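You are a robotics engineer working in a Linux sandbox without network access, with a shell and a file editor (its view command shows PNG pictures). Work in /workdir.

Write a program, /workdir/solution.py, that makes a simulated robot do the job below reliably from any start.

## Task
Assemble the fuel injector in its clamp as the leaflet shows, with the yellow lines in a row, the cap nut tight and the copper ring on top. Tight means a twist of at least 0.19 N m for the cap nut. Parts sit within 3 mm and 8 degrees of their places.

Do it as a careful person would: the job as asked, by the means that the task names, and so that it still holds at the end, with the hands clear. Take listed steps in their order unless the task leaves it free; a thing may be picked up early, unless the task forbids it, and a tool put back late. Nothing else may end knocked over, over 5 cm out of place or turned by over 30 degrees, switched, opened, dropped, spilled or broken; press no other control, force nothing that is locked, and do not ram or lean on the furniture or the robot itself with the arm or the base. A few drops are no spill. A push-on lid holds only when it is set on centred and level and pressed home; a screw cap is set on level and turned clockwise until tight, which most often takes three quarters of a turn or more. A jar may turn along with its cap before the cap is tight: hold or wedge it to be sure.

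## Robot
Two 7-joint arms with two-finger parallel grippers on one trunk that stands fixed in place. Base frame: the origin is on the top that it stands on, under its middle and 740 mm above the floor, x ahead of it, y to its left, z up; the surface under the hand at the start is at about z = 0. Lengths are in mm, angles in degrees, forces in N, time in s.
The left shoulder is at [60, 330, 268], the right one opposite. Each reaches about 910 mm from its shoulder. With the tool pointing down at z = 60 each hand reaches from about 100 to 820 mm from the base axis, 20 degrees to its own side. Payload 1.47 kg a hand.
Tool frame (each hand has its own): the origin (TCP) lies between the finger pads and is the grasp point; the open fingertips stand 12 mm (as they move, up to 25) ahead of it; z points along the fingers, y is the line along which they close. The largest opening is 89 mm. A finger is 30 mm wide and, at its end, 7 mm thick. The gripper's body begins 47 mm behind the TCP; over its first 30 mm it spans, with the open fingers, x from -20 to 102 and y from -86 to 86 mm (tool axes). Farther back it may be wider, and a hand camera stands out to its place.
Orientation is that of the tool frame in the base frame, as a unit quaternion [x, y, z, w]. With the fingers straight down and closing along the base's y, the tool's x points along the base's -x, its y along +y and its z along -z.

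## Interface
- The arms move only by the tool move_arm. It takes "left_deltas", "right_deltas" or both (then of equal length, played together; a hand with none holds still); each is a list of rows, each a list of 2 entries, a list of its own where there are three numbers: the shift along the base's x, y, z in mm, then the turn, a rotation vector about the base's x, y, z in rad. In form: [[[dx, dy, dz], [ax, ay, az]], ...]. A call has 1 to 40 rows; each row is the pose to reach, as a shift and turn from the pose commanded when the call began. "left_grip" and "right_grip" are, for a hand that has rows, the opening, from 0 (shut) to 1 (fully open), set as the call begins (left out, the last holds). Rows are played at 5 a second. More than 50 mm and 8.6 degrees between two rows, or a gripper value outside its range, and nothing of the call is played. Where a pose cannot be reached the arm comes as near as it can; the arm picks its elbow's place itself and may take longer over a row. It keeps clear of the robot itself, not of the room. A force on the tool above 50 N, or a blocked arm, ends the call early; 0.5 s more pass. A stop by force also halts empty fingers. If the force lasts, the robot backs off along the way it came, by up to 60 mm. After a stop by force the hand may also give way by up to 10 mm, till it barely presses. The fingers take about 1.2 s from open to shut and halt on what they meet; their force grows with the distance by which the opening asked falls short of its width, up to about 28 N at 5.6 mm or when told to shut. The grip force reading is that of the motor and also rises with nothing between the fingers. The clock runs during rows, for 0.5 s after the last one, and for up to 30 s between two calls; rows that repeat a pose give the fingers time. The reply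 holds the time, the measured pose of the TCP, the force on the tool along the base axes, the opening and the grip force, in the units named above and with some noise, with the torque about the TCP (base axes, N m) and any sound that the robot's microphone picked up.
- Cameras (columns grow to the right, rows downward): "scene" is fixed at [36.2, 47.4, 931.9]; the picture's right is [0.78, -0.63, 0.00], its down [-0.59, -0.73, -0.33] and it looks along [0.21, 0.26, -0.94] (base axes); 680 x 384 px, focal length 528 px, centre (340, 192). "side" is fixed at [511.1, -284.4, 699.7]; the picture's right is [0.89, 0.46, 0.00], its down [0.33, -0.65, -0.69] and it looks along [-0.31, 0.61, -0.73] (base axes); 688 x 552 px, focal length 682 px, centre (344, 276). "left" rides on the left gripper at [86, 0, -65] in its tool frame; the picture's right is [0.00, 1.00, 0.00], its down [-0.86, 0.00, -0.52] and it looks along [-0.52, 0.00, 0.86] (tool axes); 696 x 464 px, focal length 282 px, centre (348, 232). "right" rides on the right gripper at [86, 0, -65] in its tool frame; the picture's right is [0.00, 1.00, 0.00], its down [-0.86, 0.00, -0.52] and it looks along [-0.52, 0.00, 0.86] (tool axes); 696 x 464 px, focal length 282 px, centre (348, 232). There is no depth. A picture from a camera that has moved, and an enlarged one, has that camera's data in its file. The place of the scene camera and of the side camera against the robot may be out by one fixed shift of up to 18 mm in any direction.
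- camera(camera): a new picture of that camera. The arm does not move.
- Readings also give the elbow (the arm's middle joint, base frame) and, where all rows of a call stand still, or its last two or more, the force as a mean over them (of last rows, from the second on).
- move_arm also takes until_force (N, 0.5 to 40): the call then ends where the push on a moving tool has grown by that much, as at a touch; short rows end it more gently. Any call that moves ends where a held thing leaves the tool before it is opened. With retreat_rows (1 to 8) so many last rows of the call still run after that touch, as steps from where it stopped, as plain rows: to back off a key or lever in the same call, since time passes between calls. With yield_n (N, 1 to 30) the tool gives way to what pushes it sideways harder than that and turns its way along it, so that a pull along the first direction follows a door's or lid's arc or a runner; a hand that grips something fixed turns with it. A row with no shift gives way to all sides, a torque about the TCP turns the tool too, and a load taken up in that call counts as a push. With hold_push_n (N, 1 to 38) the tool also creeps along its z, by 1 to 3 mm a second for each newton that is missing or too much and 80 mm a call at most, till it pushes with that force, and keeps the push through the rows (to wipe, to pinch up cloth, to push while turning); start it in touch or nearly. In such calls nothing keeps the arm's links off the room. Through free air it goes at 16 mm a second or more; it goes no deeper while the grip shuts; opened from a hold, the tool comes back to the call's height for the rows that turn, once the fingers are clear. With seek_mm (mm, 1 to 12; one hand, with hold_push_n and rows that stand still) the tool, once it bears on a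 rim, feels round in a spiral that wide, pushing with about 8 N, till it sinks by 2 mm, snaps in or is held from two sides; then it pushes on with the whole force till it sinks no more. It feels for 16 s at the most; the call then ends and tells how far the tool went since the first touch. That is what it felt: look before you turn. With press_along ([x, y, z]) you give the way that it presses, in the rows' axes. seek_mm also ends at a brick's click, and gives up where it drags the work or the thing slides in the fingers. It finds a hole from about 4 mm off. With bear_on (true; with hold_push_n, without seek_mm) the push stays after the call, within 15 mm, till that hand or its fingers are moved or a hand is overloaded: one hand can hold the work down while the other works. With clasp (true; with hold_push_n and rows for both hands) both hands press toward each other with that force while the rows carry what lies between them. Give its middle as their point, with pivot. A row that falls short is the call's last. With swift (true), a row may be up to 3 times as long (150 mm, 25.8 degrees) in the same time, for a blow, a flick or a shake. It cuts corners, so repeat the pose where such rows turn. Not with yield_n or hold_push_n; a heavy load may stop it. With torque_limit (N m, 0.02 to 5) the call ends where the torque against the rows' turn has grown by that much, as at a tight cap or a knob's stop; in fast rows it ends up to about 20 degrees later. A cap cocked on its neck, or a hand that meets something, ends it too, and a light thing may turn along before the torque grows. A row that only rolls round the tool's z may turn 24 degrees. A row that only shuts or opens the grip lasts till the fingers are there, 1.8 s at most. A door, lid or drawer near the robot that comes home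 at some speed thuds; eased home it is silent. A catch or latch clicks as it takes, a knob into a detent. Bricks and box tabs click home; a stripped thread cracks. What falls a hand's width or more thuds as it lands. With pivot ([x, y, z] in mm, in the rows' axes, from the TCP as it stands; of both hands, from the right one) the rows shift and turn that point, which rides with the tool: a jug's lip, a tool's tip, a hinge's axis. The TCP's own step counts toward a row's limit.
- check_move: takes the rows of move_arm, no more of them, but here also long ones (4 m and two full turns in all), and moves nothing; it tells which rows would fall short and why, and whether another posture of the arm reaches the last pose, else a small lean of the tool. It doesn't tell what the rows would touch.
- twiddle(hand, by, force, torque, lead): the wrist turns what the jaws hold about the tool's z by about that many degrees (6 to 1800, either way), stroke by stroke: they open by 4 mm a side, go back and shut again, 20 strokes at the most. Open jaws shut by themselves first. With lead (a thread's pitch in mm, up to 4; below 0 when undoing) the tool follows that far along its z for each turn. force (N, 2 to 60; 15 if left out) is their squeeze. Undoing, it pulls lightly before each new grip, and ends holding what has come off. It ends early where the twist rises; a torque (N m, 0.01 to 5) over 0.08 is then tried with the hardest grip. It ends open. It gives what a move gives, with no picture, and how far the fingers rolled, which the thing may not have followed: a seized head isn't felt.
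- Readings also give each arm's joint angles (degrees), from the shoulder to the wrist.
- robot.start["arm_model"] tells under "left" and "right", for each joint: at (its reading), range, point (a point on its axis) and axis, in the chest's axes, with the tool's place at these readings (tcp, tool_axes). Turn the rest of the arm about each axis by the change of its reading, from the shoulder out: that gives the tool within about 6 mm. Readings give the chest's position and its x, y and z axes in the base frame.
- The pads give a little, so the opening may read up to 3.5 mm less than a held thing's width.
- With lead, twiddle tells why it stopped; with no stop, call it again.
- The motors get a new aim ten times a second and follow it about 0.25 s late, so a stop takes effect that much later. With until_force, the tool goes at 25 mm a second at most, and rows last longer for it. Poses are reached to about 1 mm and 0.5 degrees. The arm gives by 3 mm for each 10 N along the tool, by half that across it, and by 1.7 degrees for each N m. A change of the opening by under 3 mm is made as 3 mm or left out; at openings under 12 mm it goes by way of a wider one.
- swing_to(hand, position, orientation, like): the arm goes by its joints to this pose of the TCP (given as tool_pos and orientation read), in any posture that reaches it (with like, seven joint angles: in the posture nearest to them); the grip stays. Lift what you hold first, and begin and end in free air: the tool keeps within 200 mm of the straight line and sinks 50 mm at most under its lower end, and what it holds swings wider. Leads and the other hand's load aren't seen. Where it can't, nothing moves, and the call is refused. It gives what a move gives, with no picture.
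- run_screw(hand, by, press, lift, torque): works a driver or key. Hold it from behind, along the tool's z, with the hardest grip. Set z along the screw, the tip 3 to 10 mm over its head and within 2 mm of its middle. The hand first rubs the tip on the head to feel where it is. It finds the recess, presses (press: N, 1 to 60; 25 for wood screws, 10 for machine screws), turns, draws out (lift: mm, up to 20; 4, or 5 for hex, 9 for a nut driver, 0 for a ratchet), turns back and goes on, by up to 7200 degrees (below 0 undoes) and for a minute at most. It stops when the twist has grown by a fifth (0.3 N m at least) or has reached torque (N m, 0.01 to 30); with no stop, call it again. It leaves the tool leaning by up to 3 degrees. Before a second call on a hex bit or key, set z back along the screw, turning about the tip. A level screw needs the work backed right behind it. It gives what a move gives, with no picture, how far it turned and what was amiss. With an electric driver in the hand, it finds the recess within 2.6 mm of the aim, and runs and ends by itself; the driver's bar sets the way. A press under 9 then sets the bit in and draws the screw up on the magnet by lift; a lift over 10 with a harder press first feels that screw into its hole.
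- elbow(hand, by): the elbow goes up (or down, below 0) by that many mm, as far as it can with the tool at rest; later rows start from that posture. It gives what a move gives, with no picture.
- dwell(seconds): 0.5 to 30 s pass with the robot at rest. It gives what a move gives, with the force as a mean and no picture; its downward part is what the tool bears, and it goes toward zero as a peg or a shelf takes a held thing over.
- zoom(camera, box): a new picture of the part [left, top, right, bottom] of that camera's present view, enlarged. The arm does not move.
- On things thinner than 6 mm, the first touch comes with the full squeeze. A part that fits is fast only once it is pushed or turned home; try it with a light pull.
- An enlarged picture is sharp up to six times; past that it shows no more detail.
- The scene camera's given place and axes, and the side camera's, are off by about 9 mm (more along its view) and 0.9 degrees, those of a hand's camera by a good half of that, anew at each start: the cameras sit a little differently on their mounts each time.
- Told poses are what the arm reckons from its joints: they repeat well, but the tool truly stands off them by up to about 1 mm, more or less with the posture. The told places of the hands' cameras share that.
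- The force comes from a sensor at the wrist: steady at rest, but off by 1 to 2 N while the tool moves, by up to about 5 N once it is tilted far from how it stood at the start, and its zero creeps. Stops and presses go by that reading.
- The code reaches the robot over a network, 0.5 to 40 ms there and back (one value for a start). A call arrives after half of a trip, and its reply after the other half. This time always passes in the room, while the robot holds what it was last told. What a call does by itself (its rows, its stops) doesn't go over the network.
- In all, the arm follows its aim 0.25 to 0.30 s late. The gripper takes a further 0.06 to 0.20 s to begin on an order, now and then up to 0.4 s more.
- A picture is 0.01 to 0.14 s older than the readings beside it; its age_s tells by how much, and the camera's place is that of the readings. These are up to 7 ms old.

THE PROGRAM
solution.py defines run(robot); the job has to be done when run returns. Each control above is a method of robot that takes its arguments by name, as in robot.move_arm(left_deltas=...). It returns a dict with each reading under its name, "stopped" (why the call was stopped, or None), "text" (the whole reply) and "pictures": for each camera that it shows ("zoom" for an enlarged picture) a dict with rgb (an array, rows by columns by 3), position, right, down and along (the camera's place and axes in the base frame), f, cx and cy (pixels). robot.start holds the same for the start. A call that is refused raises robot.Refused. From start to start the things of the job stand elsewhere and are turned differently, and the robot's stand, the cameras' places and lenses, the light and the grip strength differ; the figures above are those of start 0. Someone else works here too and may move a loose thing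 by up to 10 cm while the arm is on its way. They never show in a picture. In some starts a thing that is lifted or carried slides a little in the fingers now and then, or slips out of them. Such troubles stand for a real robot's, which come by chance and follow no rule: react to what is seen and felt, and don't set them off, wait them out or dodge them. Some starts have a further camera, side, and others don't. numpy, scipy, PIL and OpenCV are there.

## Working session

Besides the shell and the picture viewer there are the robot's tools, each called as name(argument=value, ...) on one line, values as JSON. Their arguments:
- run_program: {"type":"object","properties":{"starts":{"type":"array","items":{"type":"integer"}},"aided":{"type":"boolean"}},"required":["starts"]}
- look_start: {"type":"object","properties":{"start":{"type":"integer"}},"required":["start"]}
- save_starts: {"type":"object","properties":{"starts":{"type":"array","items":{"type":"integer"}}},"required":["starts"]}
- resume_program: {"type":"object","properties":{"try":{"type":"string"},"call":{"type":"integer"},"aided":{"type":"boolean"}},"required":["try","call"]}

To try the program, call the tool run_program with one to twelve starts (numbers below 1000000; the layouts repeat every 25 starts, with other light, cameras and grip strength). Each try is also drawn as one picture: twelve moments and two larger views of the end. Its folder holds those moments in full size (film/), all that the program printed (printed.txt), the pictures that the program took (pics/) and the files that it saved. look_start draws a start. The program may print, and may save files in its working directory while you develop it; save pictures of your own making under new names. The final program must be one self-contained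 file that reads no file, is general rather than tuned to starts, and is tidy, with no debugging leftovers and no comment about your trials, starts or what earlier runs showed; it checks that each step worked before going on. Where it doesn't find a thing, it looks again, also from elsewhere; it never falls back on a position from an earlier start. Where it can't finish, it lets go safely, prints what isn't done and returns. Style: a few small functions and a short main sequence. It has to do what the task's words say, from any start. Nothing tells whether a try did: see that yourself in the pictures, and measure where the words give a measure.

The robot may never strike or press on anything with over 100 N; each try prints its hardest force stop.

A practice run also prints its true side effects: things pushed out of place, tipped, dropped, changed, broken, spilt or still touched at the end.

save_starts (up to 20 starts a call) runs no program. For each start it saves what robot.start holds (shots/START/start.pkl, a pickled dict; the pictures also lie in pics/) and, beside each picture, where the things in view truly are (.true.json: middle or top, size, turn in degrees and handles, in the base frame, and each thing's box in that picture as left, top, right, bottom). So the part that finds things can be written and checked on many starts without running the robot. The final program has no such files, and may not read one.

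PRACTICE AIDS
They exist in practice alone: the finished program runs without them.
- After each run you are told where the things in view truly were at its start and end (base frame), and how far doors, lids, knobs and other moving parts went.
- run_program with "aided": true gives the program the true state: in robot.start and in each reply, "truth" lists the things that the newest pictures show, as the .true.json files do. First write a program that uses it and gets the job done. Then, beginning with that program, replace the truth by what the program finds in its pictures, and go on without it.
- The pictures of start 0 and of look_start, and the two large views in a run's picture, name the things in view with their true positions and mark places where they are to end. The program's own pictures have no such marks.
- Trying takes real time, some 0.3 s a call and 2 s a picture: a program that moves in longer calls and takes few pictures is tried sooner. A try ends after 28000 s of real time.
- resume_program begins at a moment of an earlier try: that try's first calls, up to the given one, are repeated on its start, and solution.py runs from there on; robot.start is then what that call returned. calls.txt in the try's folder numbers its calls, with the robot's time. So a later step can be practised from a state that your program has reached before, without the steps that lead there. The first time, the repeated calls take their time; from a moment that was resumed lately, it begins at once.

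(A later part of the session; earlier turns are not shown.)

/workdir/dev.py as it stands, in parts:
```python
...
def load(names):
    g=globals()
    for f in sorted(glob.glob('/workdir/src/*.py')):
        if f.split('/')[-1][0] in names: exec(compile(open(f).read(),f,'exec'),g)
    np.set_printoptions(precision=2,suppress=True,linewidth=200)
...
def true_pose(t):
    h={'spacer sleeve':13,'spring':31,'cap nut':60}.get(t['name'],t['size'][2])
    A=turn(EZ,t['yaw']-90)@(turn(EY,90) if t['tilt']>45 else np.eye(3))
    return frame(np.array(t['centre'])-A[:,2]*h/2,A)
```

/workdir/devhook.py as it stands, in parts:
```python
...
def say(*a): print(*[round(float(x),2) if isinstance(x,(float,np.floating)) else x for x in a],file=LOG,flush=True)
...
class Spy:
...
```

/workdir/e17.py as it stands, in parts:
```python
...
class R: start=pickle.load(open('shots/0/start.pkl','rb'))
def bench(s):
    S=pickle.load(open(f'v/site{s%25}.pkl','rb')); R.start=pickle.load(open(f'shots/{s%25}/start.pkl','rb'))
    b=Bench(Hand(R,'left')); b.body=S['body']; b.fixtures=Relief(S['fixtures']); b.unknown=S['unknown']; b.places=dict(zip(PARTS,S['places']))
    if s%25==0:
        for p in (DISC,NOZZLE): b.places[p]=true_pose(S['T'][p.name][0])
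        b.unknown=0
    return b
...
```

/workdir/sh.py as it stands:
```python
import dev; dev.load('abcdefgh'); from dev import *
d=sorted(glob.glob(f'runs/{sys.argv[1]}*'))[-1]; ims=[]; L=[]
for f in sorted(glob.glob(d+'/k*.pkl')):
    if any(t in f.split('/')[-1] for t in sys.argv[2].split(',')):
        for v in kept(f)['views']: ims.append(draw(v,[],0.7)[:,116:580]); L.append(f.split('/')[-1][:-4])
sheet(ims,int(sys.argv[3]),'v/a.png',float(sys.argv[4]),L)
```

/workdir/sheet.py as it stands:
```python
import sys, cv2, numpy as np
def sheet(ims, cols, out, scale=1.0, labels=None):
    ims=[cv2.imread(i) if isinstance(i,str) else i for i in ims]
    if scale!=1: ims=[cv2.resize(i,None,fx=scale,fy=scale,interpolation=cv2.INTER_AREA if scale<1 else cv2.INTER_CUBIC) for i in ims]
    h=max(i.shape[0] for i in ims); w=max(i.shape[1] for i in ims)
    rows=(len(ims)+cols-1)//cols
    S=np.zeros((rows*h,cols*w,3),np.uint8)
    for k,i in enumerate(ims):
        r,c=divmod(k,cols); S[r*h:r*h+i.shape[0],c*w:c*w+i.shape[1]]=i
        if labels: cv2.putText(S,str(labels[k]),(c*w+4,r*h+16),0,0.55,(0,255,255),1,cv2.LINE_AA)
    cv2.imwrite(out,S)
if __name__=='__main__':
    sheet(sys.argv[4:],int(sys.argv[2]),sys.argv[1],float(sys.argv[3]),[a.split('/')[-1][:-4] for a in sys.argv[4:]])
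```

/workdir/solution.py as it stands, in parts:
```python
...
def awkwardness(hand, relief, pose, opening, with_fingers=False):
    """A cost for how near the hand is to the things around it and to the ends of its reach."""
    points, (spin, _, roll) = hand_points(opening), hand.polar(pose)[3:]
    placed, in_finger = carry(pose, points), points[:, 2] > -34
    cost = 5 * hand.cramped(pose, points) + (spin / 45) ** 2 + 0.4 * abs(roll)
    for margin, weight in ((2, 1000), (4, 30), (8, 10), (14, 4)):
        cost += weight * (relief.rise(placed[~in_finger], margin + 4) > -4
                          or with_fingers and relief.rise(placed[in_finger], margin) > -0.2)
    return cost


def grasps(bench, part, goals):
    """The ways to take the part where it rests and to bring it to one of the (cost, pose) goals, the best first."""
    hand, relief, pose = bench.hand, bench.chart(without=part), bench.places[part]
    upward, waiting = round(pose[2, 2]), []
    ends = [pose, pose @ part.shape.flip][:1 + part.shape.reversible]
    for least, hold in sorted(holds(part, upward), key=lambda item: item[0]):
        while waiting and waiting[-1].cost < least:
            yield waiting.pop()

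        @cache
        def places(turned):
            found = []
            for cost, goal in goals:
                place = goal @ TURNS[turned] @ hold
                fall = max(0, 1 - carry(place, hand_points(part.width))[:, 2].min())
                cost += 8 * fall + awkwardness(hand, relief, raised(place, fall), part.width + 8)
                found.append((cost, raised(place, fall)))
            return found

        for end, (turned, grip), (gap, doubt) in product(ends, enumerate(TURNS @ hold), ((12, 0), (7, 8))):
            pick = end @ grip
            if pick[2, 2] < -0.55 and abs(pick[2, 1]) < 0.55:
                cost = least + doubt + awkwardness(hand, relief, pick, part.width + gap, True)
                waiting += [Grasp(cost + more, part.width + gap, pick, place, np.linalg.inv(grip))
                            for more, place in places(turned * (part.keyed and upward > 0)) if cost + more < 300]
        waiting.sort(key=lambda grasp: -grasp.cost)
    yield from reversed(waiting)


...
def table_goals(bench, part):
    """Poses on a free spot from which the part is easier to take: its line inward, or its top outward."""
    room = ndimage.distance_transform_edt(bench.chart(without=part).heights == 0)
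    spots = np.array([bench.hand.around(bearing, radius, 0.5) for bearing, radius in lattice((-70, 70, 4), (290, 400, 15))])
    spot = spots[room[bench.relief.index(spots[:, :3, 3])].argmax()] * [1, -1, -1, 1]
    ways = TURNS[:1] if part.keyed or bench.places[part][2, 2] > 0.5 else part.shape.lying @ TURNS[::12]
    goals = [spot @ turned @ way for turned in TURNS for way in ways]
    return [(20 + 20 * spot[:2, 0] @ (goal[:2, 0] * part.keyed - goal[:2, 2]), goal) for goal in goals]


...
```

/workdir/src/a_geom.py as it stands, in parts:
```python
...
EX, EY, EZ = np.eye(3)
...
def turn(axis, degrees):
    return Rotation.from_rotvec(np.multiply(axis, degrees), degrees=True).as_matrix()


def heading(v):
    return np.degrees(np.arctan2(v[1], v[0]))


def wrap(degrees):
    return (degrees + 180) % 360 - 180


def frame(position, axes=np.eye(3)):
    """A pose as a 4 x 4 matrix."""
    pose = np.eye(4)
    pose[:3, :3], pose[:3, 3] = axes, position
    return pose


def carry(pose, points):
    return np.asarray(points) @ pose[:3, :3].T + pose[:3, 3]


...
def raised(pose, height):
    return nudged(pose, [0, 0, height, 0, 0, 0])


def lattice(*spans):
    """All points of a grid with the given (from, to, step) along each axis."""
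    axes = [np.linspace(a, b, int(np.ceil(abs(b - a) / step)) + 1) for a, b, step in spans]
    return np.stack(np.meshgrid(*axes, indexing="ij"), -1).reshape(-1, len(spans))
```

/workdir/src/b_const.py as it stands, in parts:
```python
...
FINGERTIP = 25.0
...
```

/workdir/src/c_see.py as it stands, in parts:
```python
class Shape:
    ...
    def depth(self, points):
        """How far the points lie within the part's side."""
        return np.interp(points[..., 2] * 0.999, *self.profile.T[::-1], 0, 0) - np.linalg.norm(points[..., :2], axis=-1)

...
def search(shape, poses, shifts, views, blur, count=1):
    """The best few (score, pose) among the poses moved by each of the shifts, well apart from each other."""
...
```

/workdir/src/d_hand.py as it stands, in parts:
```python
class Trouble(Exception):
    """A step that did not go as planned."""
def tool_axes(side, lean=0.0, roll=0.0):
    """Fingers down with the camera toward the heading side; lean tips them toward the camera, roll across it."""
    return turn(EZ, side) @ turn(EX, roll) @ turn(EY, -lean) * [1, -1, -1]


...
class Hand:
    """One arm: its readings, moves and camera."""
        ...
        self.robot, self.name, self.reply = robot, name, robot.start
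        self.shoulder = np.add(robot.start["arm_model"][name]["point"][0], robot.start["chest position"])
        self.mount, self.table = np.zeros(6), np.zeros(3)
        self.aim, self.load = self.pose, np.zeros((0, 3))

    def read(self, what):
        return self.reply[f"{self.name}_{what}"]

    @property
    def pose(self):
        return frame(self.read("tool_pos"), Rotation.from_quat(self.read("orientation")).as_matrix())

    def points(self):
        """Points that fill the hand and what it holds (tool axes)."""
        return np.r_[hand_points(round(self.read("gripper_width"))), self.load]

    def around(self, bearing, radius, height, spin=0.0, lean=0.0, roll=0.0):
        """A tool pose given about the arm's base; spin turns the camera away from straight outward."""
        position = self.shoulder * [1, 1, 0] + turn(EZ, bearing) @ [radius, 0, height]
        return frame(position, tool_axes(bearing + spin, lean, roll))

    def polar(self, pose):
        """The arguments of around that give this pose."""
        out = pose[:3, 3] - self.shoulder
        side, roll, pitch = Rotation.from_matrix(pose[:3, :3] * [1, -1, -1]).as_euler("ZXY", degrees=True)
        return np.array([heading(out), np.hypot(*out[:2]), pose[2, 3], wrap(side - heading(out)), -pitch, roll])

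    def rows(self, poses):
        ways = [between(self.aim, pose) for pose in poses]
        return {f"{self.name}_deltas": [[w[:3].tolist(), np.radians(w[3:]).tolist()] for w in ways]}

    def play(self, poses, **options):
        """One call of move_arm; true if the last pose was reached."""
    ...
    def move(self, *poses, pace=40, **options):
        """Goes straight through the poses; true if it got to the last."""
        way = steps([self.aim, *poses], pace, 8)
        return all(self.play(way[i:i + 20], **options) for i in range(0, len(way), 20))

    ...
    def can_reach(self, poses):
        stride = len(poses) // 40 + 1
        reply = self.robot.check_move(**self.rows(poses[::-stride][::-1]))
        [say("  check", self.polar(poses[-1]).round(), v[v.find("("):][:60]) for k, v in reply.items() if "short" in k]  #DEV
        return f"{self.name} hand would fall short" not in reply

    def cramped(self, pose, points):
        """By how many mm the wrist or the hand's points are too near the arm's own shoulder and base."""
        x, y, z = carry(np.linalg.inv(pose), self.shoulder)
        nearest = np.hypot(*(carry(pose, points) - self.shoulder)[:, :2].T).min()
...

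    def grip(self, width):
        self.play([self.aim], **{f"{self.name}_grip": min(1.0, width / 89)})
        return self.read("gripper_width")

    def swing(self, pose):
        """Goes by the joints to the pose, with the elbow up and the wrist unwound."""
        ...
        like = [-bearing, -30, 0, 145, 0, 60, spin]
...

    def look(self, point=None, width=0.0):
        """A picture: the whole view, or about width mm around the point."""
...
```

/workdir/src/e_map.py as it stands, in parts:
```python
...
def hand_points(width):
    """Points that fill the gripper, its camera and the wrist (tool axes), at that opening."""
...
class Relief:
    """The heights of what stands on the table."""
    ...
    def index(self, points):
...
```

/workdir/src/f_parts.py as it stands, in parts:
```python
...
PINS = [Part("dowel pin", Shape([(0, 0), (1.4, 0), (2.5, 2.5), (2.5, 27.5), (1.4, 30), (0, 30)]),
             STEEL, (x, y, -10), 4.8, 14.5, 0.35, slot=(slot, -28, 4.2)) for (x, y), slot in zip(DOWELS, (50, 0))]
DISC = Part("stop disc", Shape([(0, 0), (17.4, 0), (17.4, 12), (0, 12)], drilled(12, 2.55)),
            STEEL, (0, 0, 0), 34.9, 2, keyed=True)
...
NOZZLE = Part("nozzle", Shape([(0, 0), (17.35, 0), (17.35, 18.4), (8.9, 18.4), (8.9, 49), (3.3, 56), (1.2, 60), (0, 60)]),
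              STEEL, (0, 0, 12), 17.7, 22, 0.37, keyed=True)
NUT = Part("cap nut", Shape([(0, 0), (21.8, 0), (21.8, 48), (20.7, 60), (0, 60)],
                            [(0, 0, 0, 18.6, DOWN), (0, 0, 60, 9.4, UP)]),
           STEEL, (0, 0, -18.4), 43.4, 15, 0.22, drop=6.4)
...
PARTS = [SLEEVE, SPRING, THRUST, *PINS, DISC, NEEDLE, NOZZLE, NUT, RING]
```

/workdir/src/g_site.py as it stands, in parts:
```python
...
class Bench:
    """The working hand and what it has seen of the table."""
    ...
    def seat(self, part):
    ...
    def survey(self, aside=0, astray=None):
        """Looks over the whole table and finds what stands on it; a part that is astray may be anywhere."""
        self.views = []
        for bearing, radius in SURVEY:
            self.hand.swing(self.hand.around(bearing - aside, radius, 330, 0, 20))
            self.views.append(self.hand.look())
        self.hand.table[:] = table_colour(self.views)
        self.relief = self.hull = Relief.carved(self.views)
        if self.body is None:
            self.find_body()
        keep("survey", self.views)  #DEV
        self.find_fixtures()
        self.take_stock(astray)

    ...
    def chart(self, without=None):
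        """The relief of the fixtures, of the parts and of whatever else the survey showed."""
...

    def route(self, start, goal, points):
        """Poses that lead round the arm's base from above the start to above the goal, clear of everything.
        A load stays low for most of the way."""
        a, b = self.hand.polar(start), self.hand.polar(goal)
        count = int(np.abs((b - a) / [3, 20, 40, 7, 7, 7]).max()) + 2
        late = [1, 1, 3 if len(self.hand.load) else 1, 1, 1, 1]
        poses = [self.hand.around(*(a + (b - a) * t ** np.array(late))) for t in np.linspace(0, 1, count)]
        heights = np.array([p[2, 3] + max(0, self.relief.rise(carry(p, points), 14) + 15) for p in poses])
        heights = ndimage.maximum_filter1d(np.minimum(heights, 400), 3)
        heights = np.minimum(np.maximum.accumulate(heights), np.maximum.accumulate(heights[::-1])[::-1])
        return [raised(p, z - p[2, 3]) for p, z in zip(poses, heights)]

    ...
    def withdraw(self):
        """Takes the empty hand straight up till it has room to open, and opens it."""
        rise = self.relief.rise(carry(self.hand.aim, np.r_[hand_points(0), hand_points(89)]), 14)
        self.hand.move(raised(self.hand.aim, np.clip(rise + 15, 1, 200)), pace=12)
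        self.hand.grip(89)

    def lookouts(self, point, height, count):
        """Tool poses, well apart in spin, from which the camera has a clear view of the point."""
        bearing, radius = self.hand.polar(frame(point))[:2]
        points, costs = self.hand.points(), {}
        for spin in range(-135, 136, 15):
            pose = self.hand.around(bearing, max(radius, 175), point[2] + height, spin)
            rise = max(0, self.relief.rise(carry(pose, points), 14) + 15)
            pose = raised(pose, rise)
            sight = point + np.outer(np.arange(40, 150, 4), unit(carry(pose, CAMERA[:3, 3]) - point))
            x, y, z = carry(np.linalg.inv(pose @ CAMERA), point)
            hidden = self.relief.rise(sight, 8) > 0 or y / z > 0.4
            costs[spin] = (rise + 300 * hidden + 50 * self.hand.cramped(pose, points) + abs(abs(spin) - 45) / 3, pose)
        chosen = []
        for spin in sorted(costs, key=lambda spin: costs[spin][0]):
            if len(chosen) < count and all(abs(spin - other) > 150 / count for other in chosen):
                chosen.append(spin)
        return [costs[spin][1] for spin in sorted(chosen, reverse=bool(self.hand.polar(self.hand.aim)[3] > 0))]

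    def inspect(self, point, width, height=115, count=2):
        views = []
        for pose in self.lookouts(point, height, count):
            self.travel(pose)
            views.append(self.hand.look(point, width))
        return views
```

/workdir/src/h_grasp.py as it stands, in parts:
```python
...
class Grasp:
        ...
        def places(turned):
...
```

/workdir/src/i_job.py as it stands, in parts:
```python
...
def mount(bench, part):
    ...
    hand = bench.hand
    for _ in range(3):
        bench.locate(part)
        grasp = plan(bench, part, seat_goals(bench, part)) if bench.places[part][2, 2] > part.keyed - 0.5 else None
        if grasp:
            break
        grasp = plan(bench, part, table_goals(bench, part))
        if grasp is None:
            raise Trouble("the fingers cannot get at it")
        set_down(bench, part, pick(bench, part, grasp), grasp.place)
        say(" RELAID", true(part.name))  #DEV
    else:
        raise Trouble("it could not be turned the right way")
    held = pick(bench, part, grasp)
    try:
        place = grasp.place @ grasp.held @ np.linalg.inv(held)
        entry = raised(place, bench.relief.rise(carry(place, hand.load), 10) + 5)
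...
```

```bash
cd /workdir && cat > e20.py <<'E'
from e17 import *
for s in range(25):
    b=bench(s); h=b.hand; n=b.places[NUT]
    print(s,'body b%d r%d'%tuple(h.polar(b.body)[:2]),'R%d'%np.hypot(*(b.body[:2,3]-[60,-330])),'mark %d'%wrap(heading(b.body[:,0])-h.polar(b.body)[0]),'nut b%d r%d'%tuple(h.polar(frame(carry(n,NUT.shape.middle)))[:2]),'axis %d'%wrap(heading(n[:,2])-h.polar(n)[0]),'d %d'%np.hypot(*(carry(n,NUT.shape.middle)-b.body[:3,3])[:2]))
m=R.start['arm_model']['left']; print(np.array(m['range']).round().tolist()); print(np.array(m['point']).round().tolist())
E
python e20.py
```

```text
0 body b-27 r261 R586 mark -157 nut b-77 r226 axis 103 d 209
1 body b0 r208 R690 mark -173 nut b15 r126 axis -96 d 93
2 body b-27 r302 R582 mark -153 nut b-77 r419 axis -125 d 320
3 body b23 r161 R739 mark 160 nut b-20 r250 axis 142 d 175
4 body b-29 r289 R576 mark -156 nut b-54 r582 axis -178 d 342
5 body b32 r135 R742 mark 151 nut b-77 r294 axis 39 d 364
6 body b-33 r299 R553 mark -155 nut b-19 r401 axis -81 d 134
7 body b12 r185 R722 mark -178 nut b-19 r391 axis -94 d 252
8 body b-10 r248 R660 mark -177 nut b-26 r115 axis -153 d 140
9 body b-22 r232 R610 mark -153 nut b-45 r211 axis -31 d 89
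10 body b9 r184 R712 mark 178 nut b-14 r216 axis 32 d 86
11 body b-10 r308 R676 mark 177 nut b-45 r531 axis -81 d 329
12 body b-23 r278 R605 mark -151 nut b-66 r339 axis 175 d 235
13 body b-14 r299 R650 mark -177 nut b-43 r265 axis -32 d 142
14 body b-14 r290 R651 mark -176 nut b-40 r308 axis 160 d 134
15 body b-12 r319 R667 mark -174 nut b-18 r406 axis 124 d 94
16 body b-16 r347 R654 mark -173 nut b-43 r289 axis 112 d 161
17 body b-14 r300 R654 mark -169 nut b-26 r450 axis -113 d 169
18 body b0 r242 R701 mark 175 nut b-32 r155 axis 3 d 139
19 body b-3 r229 R683 mark -179 nut b24 r123 axis 17 d 135
20 body b1 r242 R707 mark 178 nut b13 r338 axis 140 d 113
21 body b3 r228 R709 mark 175 nut b-73 r253 axis -94 d 299
22 body b-10 r235 R660 mark -163 nut b-24 r144 axis 74 d 101
23 body b-6 r210 R669 mark -165 nut b-22 r147 axis -88 d 80
24 body b2 r222 R704 mark -173 nut b-57 r141 axis -29 d 193
[[-175.0, 175.0], [-116.0, 118.0], [-175.0, 175.0], [-3.0, 181.0], [-175.0, 175.0], [-95.0, 178.0], [-175.0, 175.0]]
[[60.0, 330.0, 0.0], [60.0, 330.0, 0.0], [54.0, 255.0, 283.0], [55.0, 305.0, 297.0], [66.0, 654.0, 333.0], [66.0, 654.0, 333.0], [68.0, 730.0, 236.0]]
```

View /workdir/runs/032_start26/film/09_424s.png

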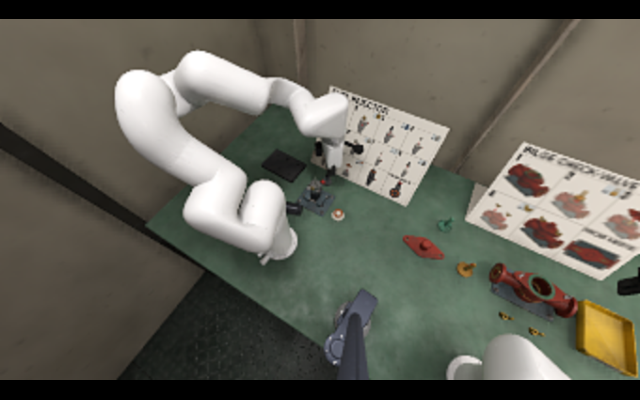

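```bash
cd /workdir && cp t.py t_main.py && cat > t.py <<'E'
def run(robot):
    robot=Spy(robot); R=Hand(robot,'right'); R.swing(frame([300,-400,330],tool_axes(0)))
    h=Hand(robot,'left'); h.swing(h.around(0,300,250)); rng=np.random.default_rng(0); D=[]
    for w in (89,20):
        h.grip(w); rng=np.random.default_rng(0)
        for i in range(60 if w==89 else 700):
            z=rng.choice([25,45,70,100,135,180,240]); spin=rng.uniform(-150,150)*rng.choice([1,.5]); lean=rng.uniform(-85,85)*rng.choice([1,.5,.25]); roll=rng.choice([0,0,1])*rng.uniform(-30,30)
            rs=np.linspace(240,75,34)
            poses=[h.around(0,300,250+(z-250)*t,spin*t,lean*t,roll*t) for t in (.25,.5,.75,1)]+[h.around(0,r,z,spin,lean,roll) for r in rs]
            r=robot.check_move(**h.rows(poses)); D.append((w,z,spin,lean,roll,r['text']))
    pickle.dump(D,open('reach.pkl','wb')); say('real',time.time()-T0)
E
./mk
```

```text
(no output)
```

run_program(starts=[26], aided=true)

```text
start 26: the program ran to its end; ended at 27 s after 764 calls; force stops 0; side effects: none; picture: runs/033_start26/film.png
truly, at the start (base frame, mm): spacer sleeve middle [153.0, 518.0, 7.0], turned -5.0 degrees; spring middle [333.0, 474.0, 32.0], turned -28.0 degrees; thrust piece middle [180.0, 209.0, 10.0], turned -27.0 degrees; dowel pin middle [297.0, 480.0, 19.0], turned -87.0 degrees; stop disc middle [212.0, 507.0, 6.0], turned 14.0 degrees; nozzle needle middle [291.0, 580.0, 31.0], turned -87.0 degrees; nozzle middle [363.0, 339.0, 30.0], turned 133.0 degrees; copper ring middle [265.0, 224.0, 18.0], turned -93.0 degrees; cap nut middle [183.0, 364.0, 22.0], turned 23.0 degrees; injector leaflet middle [520.0, 256.0, 133.0], turned -85.0 degrees; valve bonnet middle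 [331.0, -77.0, 23.0], turned -84.0 degrees; corroded disc middle [445.0, -106.0, 37.0], turned -84.0 degrees; ring peg middle [265.0, 224.0, 11.0], turned -93.0 degrees; new disc middle [335.0, -213.0, 37.0], turned -84.0 degrees
truly, at the end (base frame, mm): spacer sleeve middle [153.0, 518.0, 7.0], turned -5.0 degrees; spring middle [333.0, 474.0, 32.0], turned -28.0 degrees; thrust piece middle [180.0, 209.0, 10.0], turned -27.0 degrees; stop disc middle [212.0, 507.0, 6.0], turned 14.0 degrees; nozzle needle middle [291.0, 580.0, 31.0], turned -87.0 degrees; nozzle middle [363.0, 339.0, 30.0], turned 133.0 degrees; copper ring middle [265.0, 224.0, 18.0], turned -93.0 degrees; cap nut middle [183.0, 364.0, 22.0], turned 23.0 degrees; injector leaflet middle [520.0, 256.0, 133.0], turned -85.0 degrees; ring peg middle [265.0, 224.0, 11.0], turned -93.0 degrees; parts holder middle [322.0, 532.0, 14.0], turned -87.0 degrees; new disc middle [335.0, -213.0, 37.0], turned -84.0 degrees; scrap tray middle [384.0, -590.0, 15.0], turned -84.0 degrees; valve leaflet middle [635.0, -358.0, 133.0], turned -84.0 degrees
```

```bash
cd /workdir && cp t_main.py t.py; ./lg 100 26; python - <<'E'
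import pickle
D=pickle.load(open('runs/033_start26/reach.pkl','rb'))
for d in D[:3]: print(d[:5],d[5][:900],'\n')
print(sum(a[5].split('\n',1)[-1]==b[5].split('\n',1)[-1] for a,b in zip(D[:60],D[60:])))
E
```

```text
real 289.74
(89, np.int64(180), np.float64(-34.53199293541945), np.float64(-78.0345009308469), np.float64(0.0)) left hand would fall short: row 35, 36, 37, 38 (row 35: the arm would meet the robot's body; short by 4.0 mm and 0.0 degrees; no clear posture reaches the last pose from here; it does with the tool turned by [-5.0, 3.0, 29.0] degrees about the base axes) 

(89, np.int64(135), np.float64(15.995366365076976), np.float64(19.507207683639862), np.float64(0.0)) left hand would fall short: row 12, 13, 14, 15, 16, 17, 18, 19, 20, 21, 22, 23, 24, 25, 26, 27, 28, 29, 30, 31, 32, 33, 34, 35, 36, 37, 38 (row 12: joint 2, 4 at its end (1 is at the shoulder); short by 6.0 mm and 0.0 degrees; no clear posture reaches the last pose from here) 

(89, np.int64(45), np.float64(-74.58922497447779), np.float64(30.37936350994339), np.float64(0.0)) left hand would fall short: row 20, 21, 22, 23, 24, 25, 26, 27, 28, 29, 30, 31, 32, 33, 34, 35, 36, 37, 38 (row 20: the arm would meet the robot's body; short by 4.0 mm and 0.0 degrees; no clear posture reaches the last pose from here) 

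32
```

```bash
cd /workdir && cat > e21.py <<'E'
from e17 import *
import re
D=pickle.load(open('runs/033_start26/reach.pkl','rb')); h=Hand(R,'left'); rs=np.linspace(240,75,34)
def parse(t):
    m=re.search(r'\(row (\d+): (.*?); short by ([\d.]+)',t)
    if not m: return 70,'ok'
    i=int(m[1])-5
    return (rs[i]+min(float(m[3]),5) if i>=0 else 300),('body' if 'body' in m[2] else m[2][:12])
def model(w,z,spin,lean,roll):
    return max([70]+[r for r in np.arange(75,245,2.5) if h.cramped(h.around(0,r,z,spin,lean,roll),hand_points(w))>0])
if __name__=='__main__':
    print([(int(parse(a[5])[0]-parse(b[5])[0])) for a,b in zip(D[:60],D[60:])])
    E=[(parse(d[5])[0]-model(*d[:5]),*parse(d[5]),*d[:5]) for d in D[60:]]
    for k in {e[2] for e in E}: print(k,sum(e[2]==k for e in E),np.percentile([e[0] for e in E if e[2]==k],[0,5,25,50,75,95,100]))
    for e in sorted(E,key=lambda e:-e[0])[:200:6]: print('%d %d %s w%d z%d s%d l%d r%d'%e)
E
python e21.py
```

```text
[-6, 0, 9, 20, 19, 0, -16, 0, 0, 0, 0, 0, 15, 25, 11, 0, 0, 0, 25, 0, 12, 0, 24, 15, 0, 30, 0, 0, 0, 0, 9, 24, 0, 6, 0, 0, 4, 0, 0, 0, 10, 11, 4, 21, 16, -30, 0, 0, 0, 0, 0, 13, 0, -2, 10, 25, 0, 0, 0, 0]
joint 4, 7 a 7 [-12.5  -12.5   -8.5    0.     7.5   11.05  11.5 ]
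joint 4 at i 72 [-20.  -17.5 -15.  -12.5  -2.5  57.5 130. ]
body 512 [-107.5   -45.45  -18.5   -11.     -2.5     8.    142.5 ]
joint 2, 4,  2 [-15.   -14.12 -10.62  -6.25  -1.88   1.62   2.5 ]
joint 2, 4 a 107 [-55.   -39.25 -19.25 -17.5  -13.5    2.5   57.5 ]
142 300 body w20 z25 s68 l66 r-19
57 300 joint 4 at i w20 z180 s8 l52 r0
57 300 body w20 z45 s-29 l70 r0
57 300 body w20 z45 s28 l57 r-22
10 115 body w20 z45 s-10 l-61 r0
9 114 body w20 z70 s-11 l-42 r8
9 209 body w20 z45 s140 l-4 r0
7 110 body w20 z70 s13 l-31 r0
7 105 body w20 z100 s0 l-20 r-29
7 110 body w20 z70 s-16 l-25 r-7
6 129 body w20 z25 s86 l35 r18
5 110 body w20 z100 s112 l75 r0
5 110 body w20 z45 s29 l-26 r0
4 154 body w20 z45 s-62 l64 r-9
2 155 body w20 z45 s116 l-46 r0
2 245 body w20 z70 s-9 l23 r0
2 245 joint 4 at i w20 z100 s-9 l28 r0
2 245 body w20 z70 s31 l24 r0
2 110 body w20 z100 s-31 l-22 r0
2 110 body w20 z25 s45 l-67 r0
0 110 body w20 z70 s49 l-23 r0
0 105 body w20 z25 s-109 l75 r0
-1 99 body w20 z135 s7 l-27 r0
-2 100 body w20 z180 s-16 l-31 r1
-2 240 joint 4 at i w20 z45 s41 l28 r0
-2 110 body w20 z100 s24 l-16 r0
-2 240 joint 4 at i w20 z45 s40 l6 r-23
-2 110 body w20 z100 s-54 l-28 r0
-3 139 body w20 z240 s-74 l48 r0
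-5 235 joint 2, 4 a w20 z180 s-31 l34 r0
-5 235 joint 2, 4 a w20 z180 s-35 l37 r0
-5 100 body w20 z240 s-74 l-71 r-16
-5 105 body w20 z25 s53 l-31 r0
-6 134 body w20 z70 s91 l-26 r0
```

```bash
cd /workdir && cat > e22.py <<'E'
from e21 import *
E=[(*d[:5],*parse(d[5]),model(*d[:5])) for d in D if 100<=d[1]<=180 and -14<d[3]<6 and d[4]==0]
for e in sorted(E,key=lambda e:(e[1],abs(e[2]))): print('w%d z%d s%d l%d r%d: %d %.7s m%d'%e,end=' | ')
E
python e22.py; echo; sed -n '172,182p;200,208p' runs/032_start30/calls.txt | cut -c1-250
```

```text
w20 z100 s3 l-7 r0: 110 body m120 | w20 z100 s10 l4 r0: 160 joint 2 m177 | w20 z100 s-14 l-1 r0: 130 joint 2 m150 | w20 z100 s16 l-4 r0: 118 body m130 | w20 z100 s-21 l-1 r0: 129 joint 2 m145 | w20 z100 s-35 l-10 r0: 110 body m122 | w20 z100 s47 l-9 r0: 109 body m122 | w20 z100 s-47 l-10 r0: 110 body m120 | w20 z100 s49 l-5 r0: 120 joint 2 m132 | w20 z100 s-55 l0 r0: 135 joint 2 m152 | w20 z100 s58 l2 r0: 145 joint 2 m162 | w20 z100 s-59 l1 r0: 144 joint 2 m160 | w20 z100 s-62 l-4 r0: 124 joint 2 m142 | w20 z100 s97 l-12 r0: 145 joint 2 m155 | w20 z100 s-129 l0 r0: 135 joint 2 m152 | w20 z100 s130 l-4 r0: 155 joint 2 m170 | w20 z100 s-131 l4 r0: 124 joint 2 m137 | w20 z100 s146 l-3 r0: 180 joint 4 m170 | w20 z135 s8 l-4 r0: 115 body m127 | w20 z135 s-20 l2 r0: 135 body m140 | w20 z135 s-23 l2 r0: 135 body m142 | w20 z135 s23 l-3 r0: 115 body m132 | w20 z135 s31 l3 r0: 130 body m147 | w20 z135 s32 l-5 r0: 110 body m130 | w20 z135 s39 l-8 r0: 100 body m125 | w20 z135 s42 l-8 r0: 103 body m122 | w20 z135 s43 l2 r0: 124 body m142 | w20 z135 s-45 l1 r0: 120 body m137 | w20 z135 s56 l-1 r0: 125 body m132 | w20 z135 s59 l-11 r0: 110 body m127 | w20 z135 s60 l4 r0: 128 body m137 | w20 z135 s65 l-9 r0: 118 body m132 | w20 z135 s-72 l-3 r0: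 125 body m137 | w20 z135 s73 l5 r0: 125 body m140 | w20 z135 s77 l2 r0: 128 body m140 | w20 z135 s89 l-2 r0: 130 body m137 | w20 z135 s-90 l3 r0: 129 body m137 | w20 z135 s92 l-7 r0: 125 body m137 | w20 z135 s-137 l5 r0: 114 body m132 | w20 z180 s-5 l-2 r0: 120 body m127 | w89 z180 s7 l3 r0: 133 body m140 | w20 z180 s7 l3 r0: 133 body m140 | w20 z180 s12 l0 r0: 125 body m132 | w20 z180 s23 l1 r0: 123 body m140 | w20 z180 s24 l-1 r0: 119 body m135 | w20 z180 s-29 l-5 r0: 115 body m130 | w20 z180 s31 l-11 r0: 103 body m122 | w20 z180 s-41 l1 r0: 125 body m142 | w20 z180 s43 l-13 r0: 100 body m120 | w20 z180 s-43 l-8 r0: 115 body m122 | w20 z180 s48 l-8 r0: 110 body m122 | w20 z180 s-52 l-6 r0: 110 body m127 | w20 z180 s65 l-4 r0: 115 body m135 | w20 z180 s67 l-9 r0: 114 body m135 | w20 z180 s98 l0 r0: 120 body m137 | w20 z180 s-119 l4 r0: 125 body m132 | w20 z180 s128 l-7 r0: 129 body m150 | w20 z180 s-139 l1 r0: 124 body m137 | w20 z180 s-147 l-8 r0: 140 body m170 | 
172 265.9 s move_arm
173 266.7 s move_arm
174 267.4 s move_arm
175 268.2 s move_arm
176 269.0 s move_arm
177 269.7 s move_arm
178 270.5 s move_arm
179 271.3 s move_arm
180 272.0 s move_arm
181 272.8 s move_arm
182 273.5 s move_arm
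200 296.1 s move_arm
201 296.8 s move_arm
202 298.2 s move_arm
203 299.1 s move_arm
204 299.9 s move_arm
205 301.1 s move_arm
206 302.2 s move_arm
```

```bash
cd /workdir && grep -H "SLID" runs/0*/log.txt | sed 's/runs.//; s/.log.txt//' | tr -s ' ' | cut -c1-120; ./lg 160 28 | grep -A4 "locate spring"; ./lg 160 33 | grep -A5 "locate spring\|locate cap" | cut -c1-130
```

```text
032_start26: SLID 150 dowel pin [ 0.5 0.1 -2.5] tilt -1 z 129.5
032_start26: SLID 220 dowel pin [ 0.9 -0.5 -2.1] tilt 0 z 127.4
032_start30: SLID 151 dowel pin [-0.8 0.1 -3.9] tilt 1 z 130.2
032_start33: SLID 237 dowel pin [ 0.3 -0.4 -2.4] tilt 1 z 128.9
032_start33: SLID 238 dowel pin [-0.1 0.1 -2.8] tilt 1 z 126.1
032_start33: SLID 307 dowel pin [ 0.6 0.3 -2.9] tilt -1 z 127.2
032_start33: SLID 424 cap nut [-0.3 -0.1 1.9] tilt -6 z 55.9
032_start33: SLID 425 cap nut [-1.4 -0. 2. ] tilt 22 z 209.1
032_start33: SLID 471 cap nut [ 0.1 -0.2 -0.9] tilt -16 z 56.0
locate spring [301.5 700. 7.8] 0.0 [0.3 0.35 0.36 0.27] T301 700 8 t90 y112
 check [ 30. 155. 117. -71. 90. -0.] row 16: the arm would meet the robots body; short by 14.0 
 check [ 17. 156. 117. 77. 90. -0.] row 11: the arm would meet the robots body; short by 18.0 
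 hover 0.63 [0.5 0. ] [ 55.7 454.7 26.8 -33.9 -0. 0. ] [-86.6 90. -0. ] 35.77
 gripped 15.9 [-0. 0. 0.1 0. -0.3 -0. ] [0.3 -0.4 0.2] 70
locate spring [255.4 361.6 15.5] 1.0 [0.75 0.2 0.4 0.3] T256 361 16 t0 y-98
 hover 0.69 [-0.2 0.5] [ 11.8 197.3 41. 93.2 -0. 0. ] [ 2.6 -0. 0. ] 8.27
 gripped 16.1 [ 0. 0. 0.3 -0. -0. 0. ] [-0.1 0.4 0] 73
 entry [303.5 284.4 121.1] T303 285 121 t0 y149 80
 peck [-0.1 0.5 14.4] T303 284 116 t0 y149
 peck [-1.5 0.3 14.4] T302 284 116 t0 y149
--
locate spring [254.8 361.1 15.5] 1.0 [0.76 0.19 0.3 0.21] T255 361 16 t0 y-101
 hover 0.68 [-0.2 0.9] [ 11.7 196.5 41. 93.3 -0. 0. ] [ 2.6 -0. 0. ] 8.28
 gripped 16.1 [ 0.3 -0. 0. -0. -0. 0. ] [-0.3 -0.3 0.1] 161
 entry [304.6 284.2 120.8] T305 284 121 t0 y147 168
 peck [ 0.4 -0.5 0.6] T304 283 101 t0 y147
 set T304 284 73 t0 y141 178
--
locate cap nut [163.3 279.4 21.8] 0.0 [0.13 0.42 0.31 0.13 0.16] T163 279 22 t90 y-85
 check [-31. 121. 41. 38. 0. 30.] row 8: joint 2 4 at its end 1 is at the shoulder; short 
 check [ -31. 121. 41. -142. -0. -30.] row 12: the arm would meet the robots body; short by 37.0 
 check [ -30. 120. 38. -143. -0. -30.] row 12: the arm would meet the robots body; short by 40.0 
 check [-30. 120. 38. 37. 0. 30.] row 8: joint 2 4 at its end 1 is at the shoulder; short 
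 check [-13. 231. 114. 35. 99. 0.] row 6: joint 2 4 at its end 1 is at the shoulder; short 
--
locate cap nut [172.9 284.4 21.8] 0.0 [0.09 0.36 0.45 0.19 0.12] T173 284 22 t90 y-92
 hover 0.36 [0.1 0.2] [-28.9 116.1 40.5 27.7 -0. 30. ] [-82.4 -90. 0. ] 47.99
 gripped 43.2 [-0.6 -0. -0.2 0. 0.1 -0. ] [-0.3 0.4 1.4] 511
 entry [304. 283.5 198.8] T304 284 198 t0 y-155 518
 peck [-0.2 -0. 0.4] T304 283 118 t0 y-155
 twiddle 1110.0 [305.2 283.8 131.4] T304 283 114 t0 y176 T304 284 142 t0 y-98 T304 284 106 t0 y-99 531
```

```bash
cd /workdir && python sh.py 032_start33 held 4 0.6
```

```text
(no output)
```

View /workdir/v/a.png

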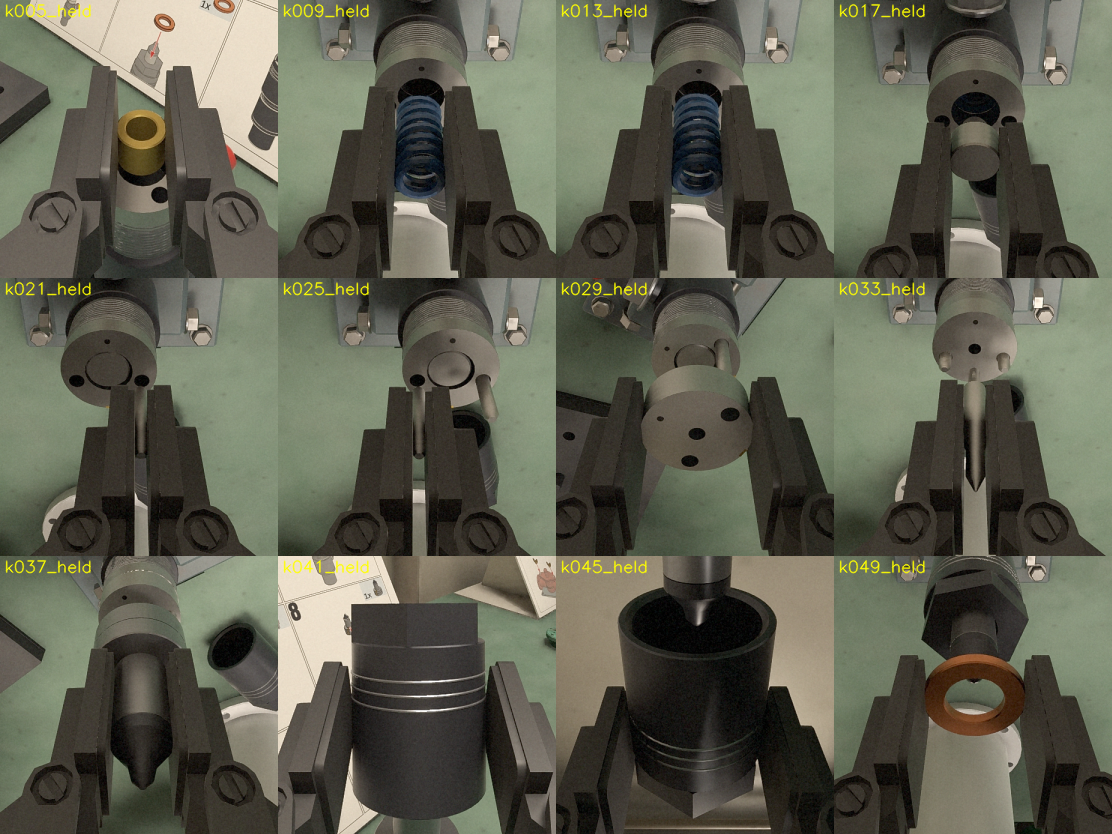

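```bash
cd /workdir
python - <<'E'
import re
def sub(f,a,b):
    s=open(f).read(); assert s.count(a)==1,(f,a,s.count(a)); open(f,'w').write(s.replace(a,b))
g='src/g_site.py'; s=open(g).read()
i=s.index('    def route(self'); j=s.index('    def lookouts(')
s=s[:i]+'''    def arch(self, corners, points):
        """Poses that lead round the arm's base through the corners (as Hand.polar gives them), lifted so that
        the points are clear of everything. A load stays low for as long as it can."""
        pace = [3, 20, 40, 7, 7, 7]
        line = np.concatenate([np.linspace(a, b, int(np.abs((b - a) / pace).max()) + 2)
                               for a, b in zip(corners, corners[1:])])
        late = 3 if len(self.hand.load) else 1
        line[:, 2] = line[0, 2] + (line[-1, 2] - line[0, 2]) * np.linspace(0, 1, len(line)) ** late
        poses = [self.hand.around(*place) for place in line]
        heights = np.array([p[2, 3] + max(0, self.relief.rise(carry(p, points), 14) + 15) for p in poses])
        heights = ndimage.maximum_filter1d(np.minimum(heights, 400), 3)
        heights = np.minimum(np.maximum.accumulate(heights), np.maximum.accumulate(heights[::-1])[::-1])
        return [raised(p, z - p[2, 3]) for p, z in zip(poses, heights)]

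    def route(self, goal):
        """A way to the goal that the arm can follow, if need be by a bow away from its base; else None."""
        a, b = self.hand.polar(self.hand.aim), self.hand.polar(goal)
        bow = [np.r_[end[0], max(end[1], 240), end[2:]] for end in (a, b)]
        ways = ([*self.arch(corners, self.hand.points()), goal] for corners in ([a, b], [a, *bow, b]))
        return next((way for way in ways if self.hand.can_reach(way)), None)

    def travel(self, goal):
        way = self.route(goal)
        if not way or not self.hand.move(*way):
            raise Trouble("the arm did not get there")

    def withdraw(self):
        """Takes the hand straight up till it is clear of everything."""
        rise = self.relief.rise(carry(self.hand.aim, np.r_[hand_points(0), self.hand.points()]), 14)
        self.hand.move(raised(self.hand.aim, np.clip(rise + 15, 1, 120)), pace=12)

'''+s[j:]
s=s.replace("points, costs = self.hand.points(), {}","points, costs = np.r_[hand_points(0), hand_points(89)], {}")
s=s.replace('''            self.travel(pose)
            views.append(self.hand.look(point, width))''','''            self.travel(pose)
            self.hand.grip(89)
            views.append(self.hand.look(point, width))''')
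s=s.replace('''            self.views.append(self.hand.look())''','''            self.hand.grip(89)
            self.views.append(self.hand.look())''')
open(g,'w').write(s)
sub('src/d_hand.py','''        self.play([self.aim], **{f"{self.name}_grip": min(1.0, width / 89)})
        return self.read("gripper_width")''','''        if abs(width - self.width) > 1:
            self.play([self.aim], **{f"{self.name}_grip": min(1.0, width / 89)})''')
sub('src/d_hand.py','''    def points(self):''','''    @property
    def width(self):
        return self.read("gripper_width")

    def points(self):''')
sub('src/d_hand.py','round(self.read("gripper_width"))','round(self.width)')
E
cat > src/h_grasp.py <<'E'
TURNS = [frame(0, turn(EZ, yaw)) for yaw in range(0, 360, 15)]


@dataclass
class Grasp:
    cost: float
    width: float
    opening: float
    pick: np.ndarray  # the tool where it takes the part
    held: np.ndarray  # the part in the tool's axes
    goal: np.ndarray  # the part where it is let go

    def tool(self, pose):
        """The tool's pose with the part at this one."""
        return pose @ np.linalg.inv(self.held)


def holds(part, upward):
    """Ways for the pads to lie on a part whose axis points up (1), level (0) or down (-1): each a cost,
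    the width between the pads and the tool's pose in the part's axes."""
    free, way_up = (1.5, part.shape.flip) if upward < 0 else (part.free, np.eye(4))
    line = np.outer(np.arange(max(free, 0) + 0.25, part.shape.height, 0.5), EZ)
    line = line[np.abs(part.shape.depth(carry(way_up, line)) - part.width / 2) < 0.6]
    leans = [lean for lean in range(-126, 127, 9) if (abs(lean) < 50 if upward else abs(lean) > 40)]
    asides = [sign * aside for sign in (1, -1) for aside in (2.2, 3.4, 6, 10, 15, 20, 24)]
    for lean, aside, higher in product(leans, asides, (0, 0.13, 0.27)):
        axes = tool_axes(0, lean)
        lowest = axes @ [-15 if lean > 0 else 15, 0, FINGERTIP]
        hold = frame([aside, 0, free + higher * len(line)] - lowest, axes)
        x, _, z = carry(np.linalg.inv(hold), line).T
        touched = np.hypot(np.maximum(np.abs(x) - 11, 0), np.maximum(np.abs(z - 6) - 15, 0)) < 4
        share = touched.sum() / min(len(line), 56)
        if share > 0.4:
            cost = 60 * max(0, 1 - share) + 0.4 * abs(x[touched].mean()) + 0.3 * abs(lean) + 20 * higher + 9 / abs(aside)
            yield cost, part.width, way_up @ hold
    if part is NUT and not upward:
        for deep in (19, 14, 10):
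            yield 20 - deep, part.shape.height, frame(part.shape.middle + (FINGERTIP - deep) * EY, turn(EX, 90))


def awkwardness(hand, relief, pose, opening, with_fingers=False):
    """A cost for how near the hand is to the things around it and to the ends of its reach."""
    points, (spin, _, roll) = hand_points(opening), hand.polar(pose)[3:]
    placed, in_finger = carry(pose, points), points[:, 2] > -34
    cost = 5 * hand.cramped(pose, points) + (spin / 45) ** 2 + 0.4 * abs(roll)
    for margin, weight in ((2, 1000), (4, 30), (8, 10), (14, 4)):
        cost += weight * (relief.rise(placed[~in_finger], margin + 4) > -4
                          or with_fingers and relief.rise(placed[in_finger], margin) > -0.2)
    return cost


def grasps(bench, part, goals):
    """The ways to take the part where it rests and to bring it to one of the (cost, pose) goals, the best first."""
    hand, relief, pose = bench.hand, bench.chart(without=part), bench.places[part]
    upward, waiting = round(pose[2, 2]), []
    ends = [pose, pose @ part.shape.flip][:1 + part.shape.reversible]
    for least, width, hold in sorted(holds(part, upward), key=lambda item: item[0]):
        while waiting and waiting[-1].cost < least:
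            yield waiting.pop()

        @cache
        def endings(turned):
            found = []
            for cost, goal in goals:
                place = goal @ TURNS[turned] @ hold
                if abs(place[2, 1]) < 0.55 and place[2, 2] < 0.6:
                    fall = max(0, 1 - carry(place, hand_points(width))[:, 2].min())
                    cost += 8 * fall + awkwardness(hand, relief, raised(place, fall), width + 8)
                    found.append((cost, raised(goal if part.keyed else goal @ TURNS[turned], fall)))
            return found

        for end, (turned, grip), (gap, doubt) in product(ends, enumerate(TURNS @ hold), ((12, 0), (7, 8))):
            pick, turned = end @ grip, turned * (part.keyed and upward > 0)
            if pick[2, 2] < -0.55 and abs(pick[2, 1]) < 0.55:
                cost = least + doubt + awkwardness(hand, relief, pick, width + gap, True)
                held = np.linalg.inv(TURNS[turned] @ hold)
                waiting += [Grasp(cost + more, width, width + gap, pick, held, goal)
                            for more, goal in (endings(turned) if cost < 300 else []) if cost + more < 300]
        waiting.sort(key=lambda grasp: -grasp.cost)
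    yield from reversed(waiting)


def plan(bench, part, goals):
    """The best grasp whose two ends the arm can reach."""
    hand, asked = bench.hand, {}

    def reaches(pose):
        key = tuple(np.rint(hand.polar(pose) / [30, 100, 80, 15, 9, 15]))
        if key not in asked and len(asked) < 80:
            asked[key] = bench.route(pose)
        return asked.get(key)

    hand.grip(part.width + 12)
    for grasp in grasps(bench, part, goals):
        if reaches(grasp.pick) and reaches(grasp.tool(grasp.goal)):
            return grasp
    raise Trouble("the fingers cannot get at it")


def seat_goals(bench, part):
    upright = bench.places[part][2, 2] > 0.5
    turns = TURNS[:int(upright)] if part.keyed else TURNS[::12] if part in PINS and upright else TURNS
    return [(0, raised(bench.seat(part), part.drop) @ turned) for turned in turns]


def table_goals(bench, part):
    """Poses on a free spot from which the part is easier to take: its line inward, or its top outward."""
    room = ndimage.distance_transform_edt(bench.chart(without=part).heights == 0)
    spots = np.array([bench.hand.around(bearing, radius, 0.5) for bearing, radius in lattice((-70, 70, 4), (290, 400, 15))])
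    spot = spots[room[bench.relief.index(spots[:, :3, 3])].argmax()] * [1, -1, -1, 1]
    ways = TURNS[:1] if part.keyed or bench.places[part][2, 2] > 0.5 else part.shape.lying @ TURNS[::6]
    goals = [spot @ turned @ way for turned in TURNS for way in ways]
    return [(60 + 20 * spot[:2, 0] @ (goal[:2, 0] * part.keyed - goal[:2, 2]), goal) for goal in goals]
E
sed -i 's/raised(goal if part.keyed else goal @ TURNS\[turned\], fall)/raised(goal, fall)/' src/h_grasp.py
cat > e17.py <<'E'
import dev; dev.load('abcdefgh'); from dev import *
class R: start=pickle.load(open('shots/0/start.pkl','rb'))
def bench(s):
    S=pickle.load(open(f'v/site{s%25}.pkl','rb')); R.start=pickle.load(open(f'shots/{s%25}/start.pkl','rb'))
    b=Bench(Hand(R,'left')); b.body=S['body']; b.fixtures=Relief(S['fixtures']); b.unknown=S['unknown']; b.places=dict(zip(PARTS,S['places']))
    if s%25==0:
        for p in (DISC,NOZZLE): b.places[p]=true_pose(S['T'][p.name][0])
        b.unknown=0
    return b
if __name__=='__main__':
  for s in map(int,sys.argv[1:]):
    b=bench(s); o=[]; t0=time.time()
    for part in PARTS:
        for k in range(3):
            b.relief=b.chart(); g=next(grasps(b,part,seat_goals(b,part)+table_goals(b,part)),None)
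            if not g: o.append(part.name[-6:]+' NONE r%d'%b.hand.polar(b.places[part])[1]); break
            re=g.goal[2,3]<60
            if re or k or g.cost>26: o.append('%s%s %d w%d r%d %d/%d/%d>%d/%d'%('RELAY '*int(re),part.name[-6:],g.cost,g.width,b.hand.polar(g.pick)[1],*np.rint(b.hand.polar(g.pick)[3:]),*np.rint(b.hand.polar(g.tool(g.goal))[3:5])))
            if not re: break
            b.places[part]=g.goal
        b.places[part]=b.seat(part)
    print(s,'R%d'%b.hand.polar(b.body)[1],' | '.join(o),'t%d'%(time.time()-t0),flush=True)
E
./par e17.py $(seq 0 24) | sort -n
```

```text
0 R261 t5
1 R208 ap nut 159 w43 r132 -85/9/-15>-43/99 t4
2 R302 t3
3 R161 sleeve 38 w15 r168 51/-36/0>-4/-36 | spring 35 w15 r454 -36/0/0>77/90 | nozzle 27 w17 r102 7/-27/0>-122/-27 t6
4 R289 ap nut 32 w43 r570 1/36/0>-6/-54 t4
5 R135 ap nut 30 w43 r302 -145/27/0>2/-63 t5
6 R299 sleeve 27 w15 r243 -136/0/0>-5/0 | ap nut 31 w43 r401 -77/0/0>26/90 t7
7 R185 sleeve 40 w15 r297 -26/0/0>68/90 t5
8 R248 sleeve 39 w15 r321 60/0/0>-46/90 | piece 26 w15 r314 64/0/0>3/0 | ap nut 49 w43 r121 38/0/30>-82/-90 t4
9 R232 ap nut 35 w43 r218 -25/-27/15>-52/63 t3
10 R184 ap nut 44 w43 r221 31/0/30>64/90 t4
11 R308 sleeve 65 w15 r257 -147/9/0>-3/9 | ap nut 26 w43 r533 103/27/0>27/-63 t6
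12 R278 t4
13 R299 t6
14 R290 t5
15 R319 ap nut 36 w43 r408 -60/9/-15>-52/-81 t6
16 R347 t3
17 R300 t1
18 R242 t5
19 R229 t2
20 R242 ap nut 30 w43 r335 -44/27/-15>-2/-63 t6
21 R228 ap nut 30 w43 r253 94/9/0>54/-81 t4
22 R235 sleeve 33 w15 r338 158/0/0>1/0 | ap nut 50 w43 r149 -116/0/-15>-69/-90 t6
23 R210 ap nut 44 w43 r149 -68/-27/15>-50/63 t3
24 R222 p disc 29 w34 r106 -10/-27/0>111/-27 t7
```

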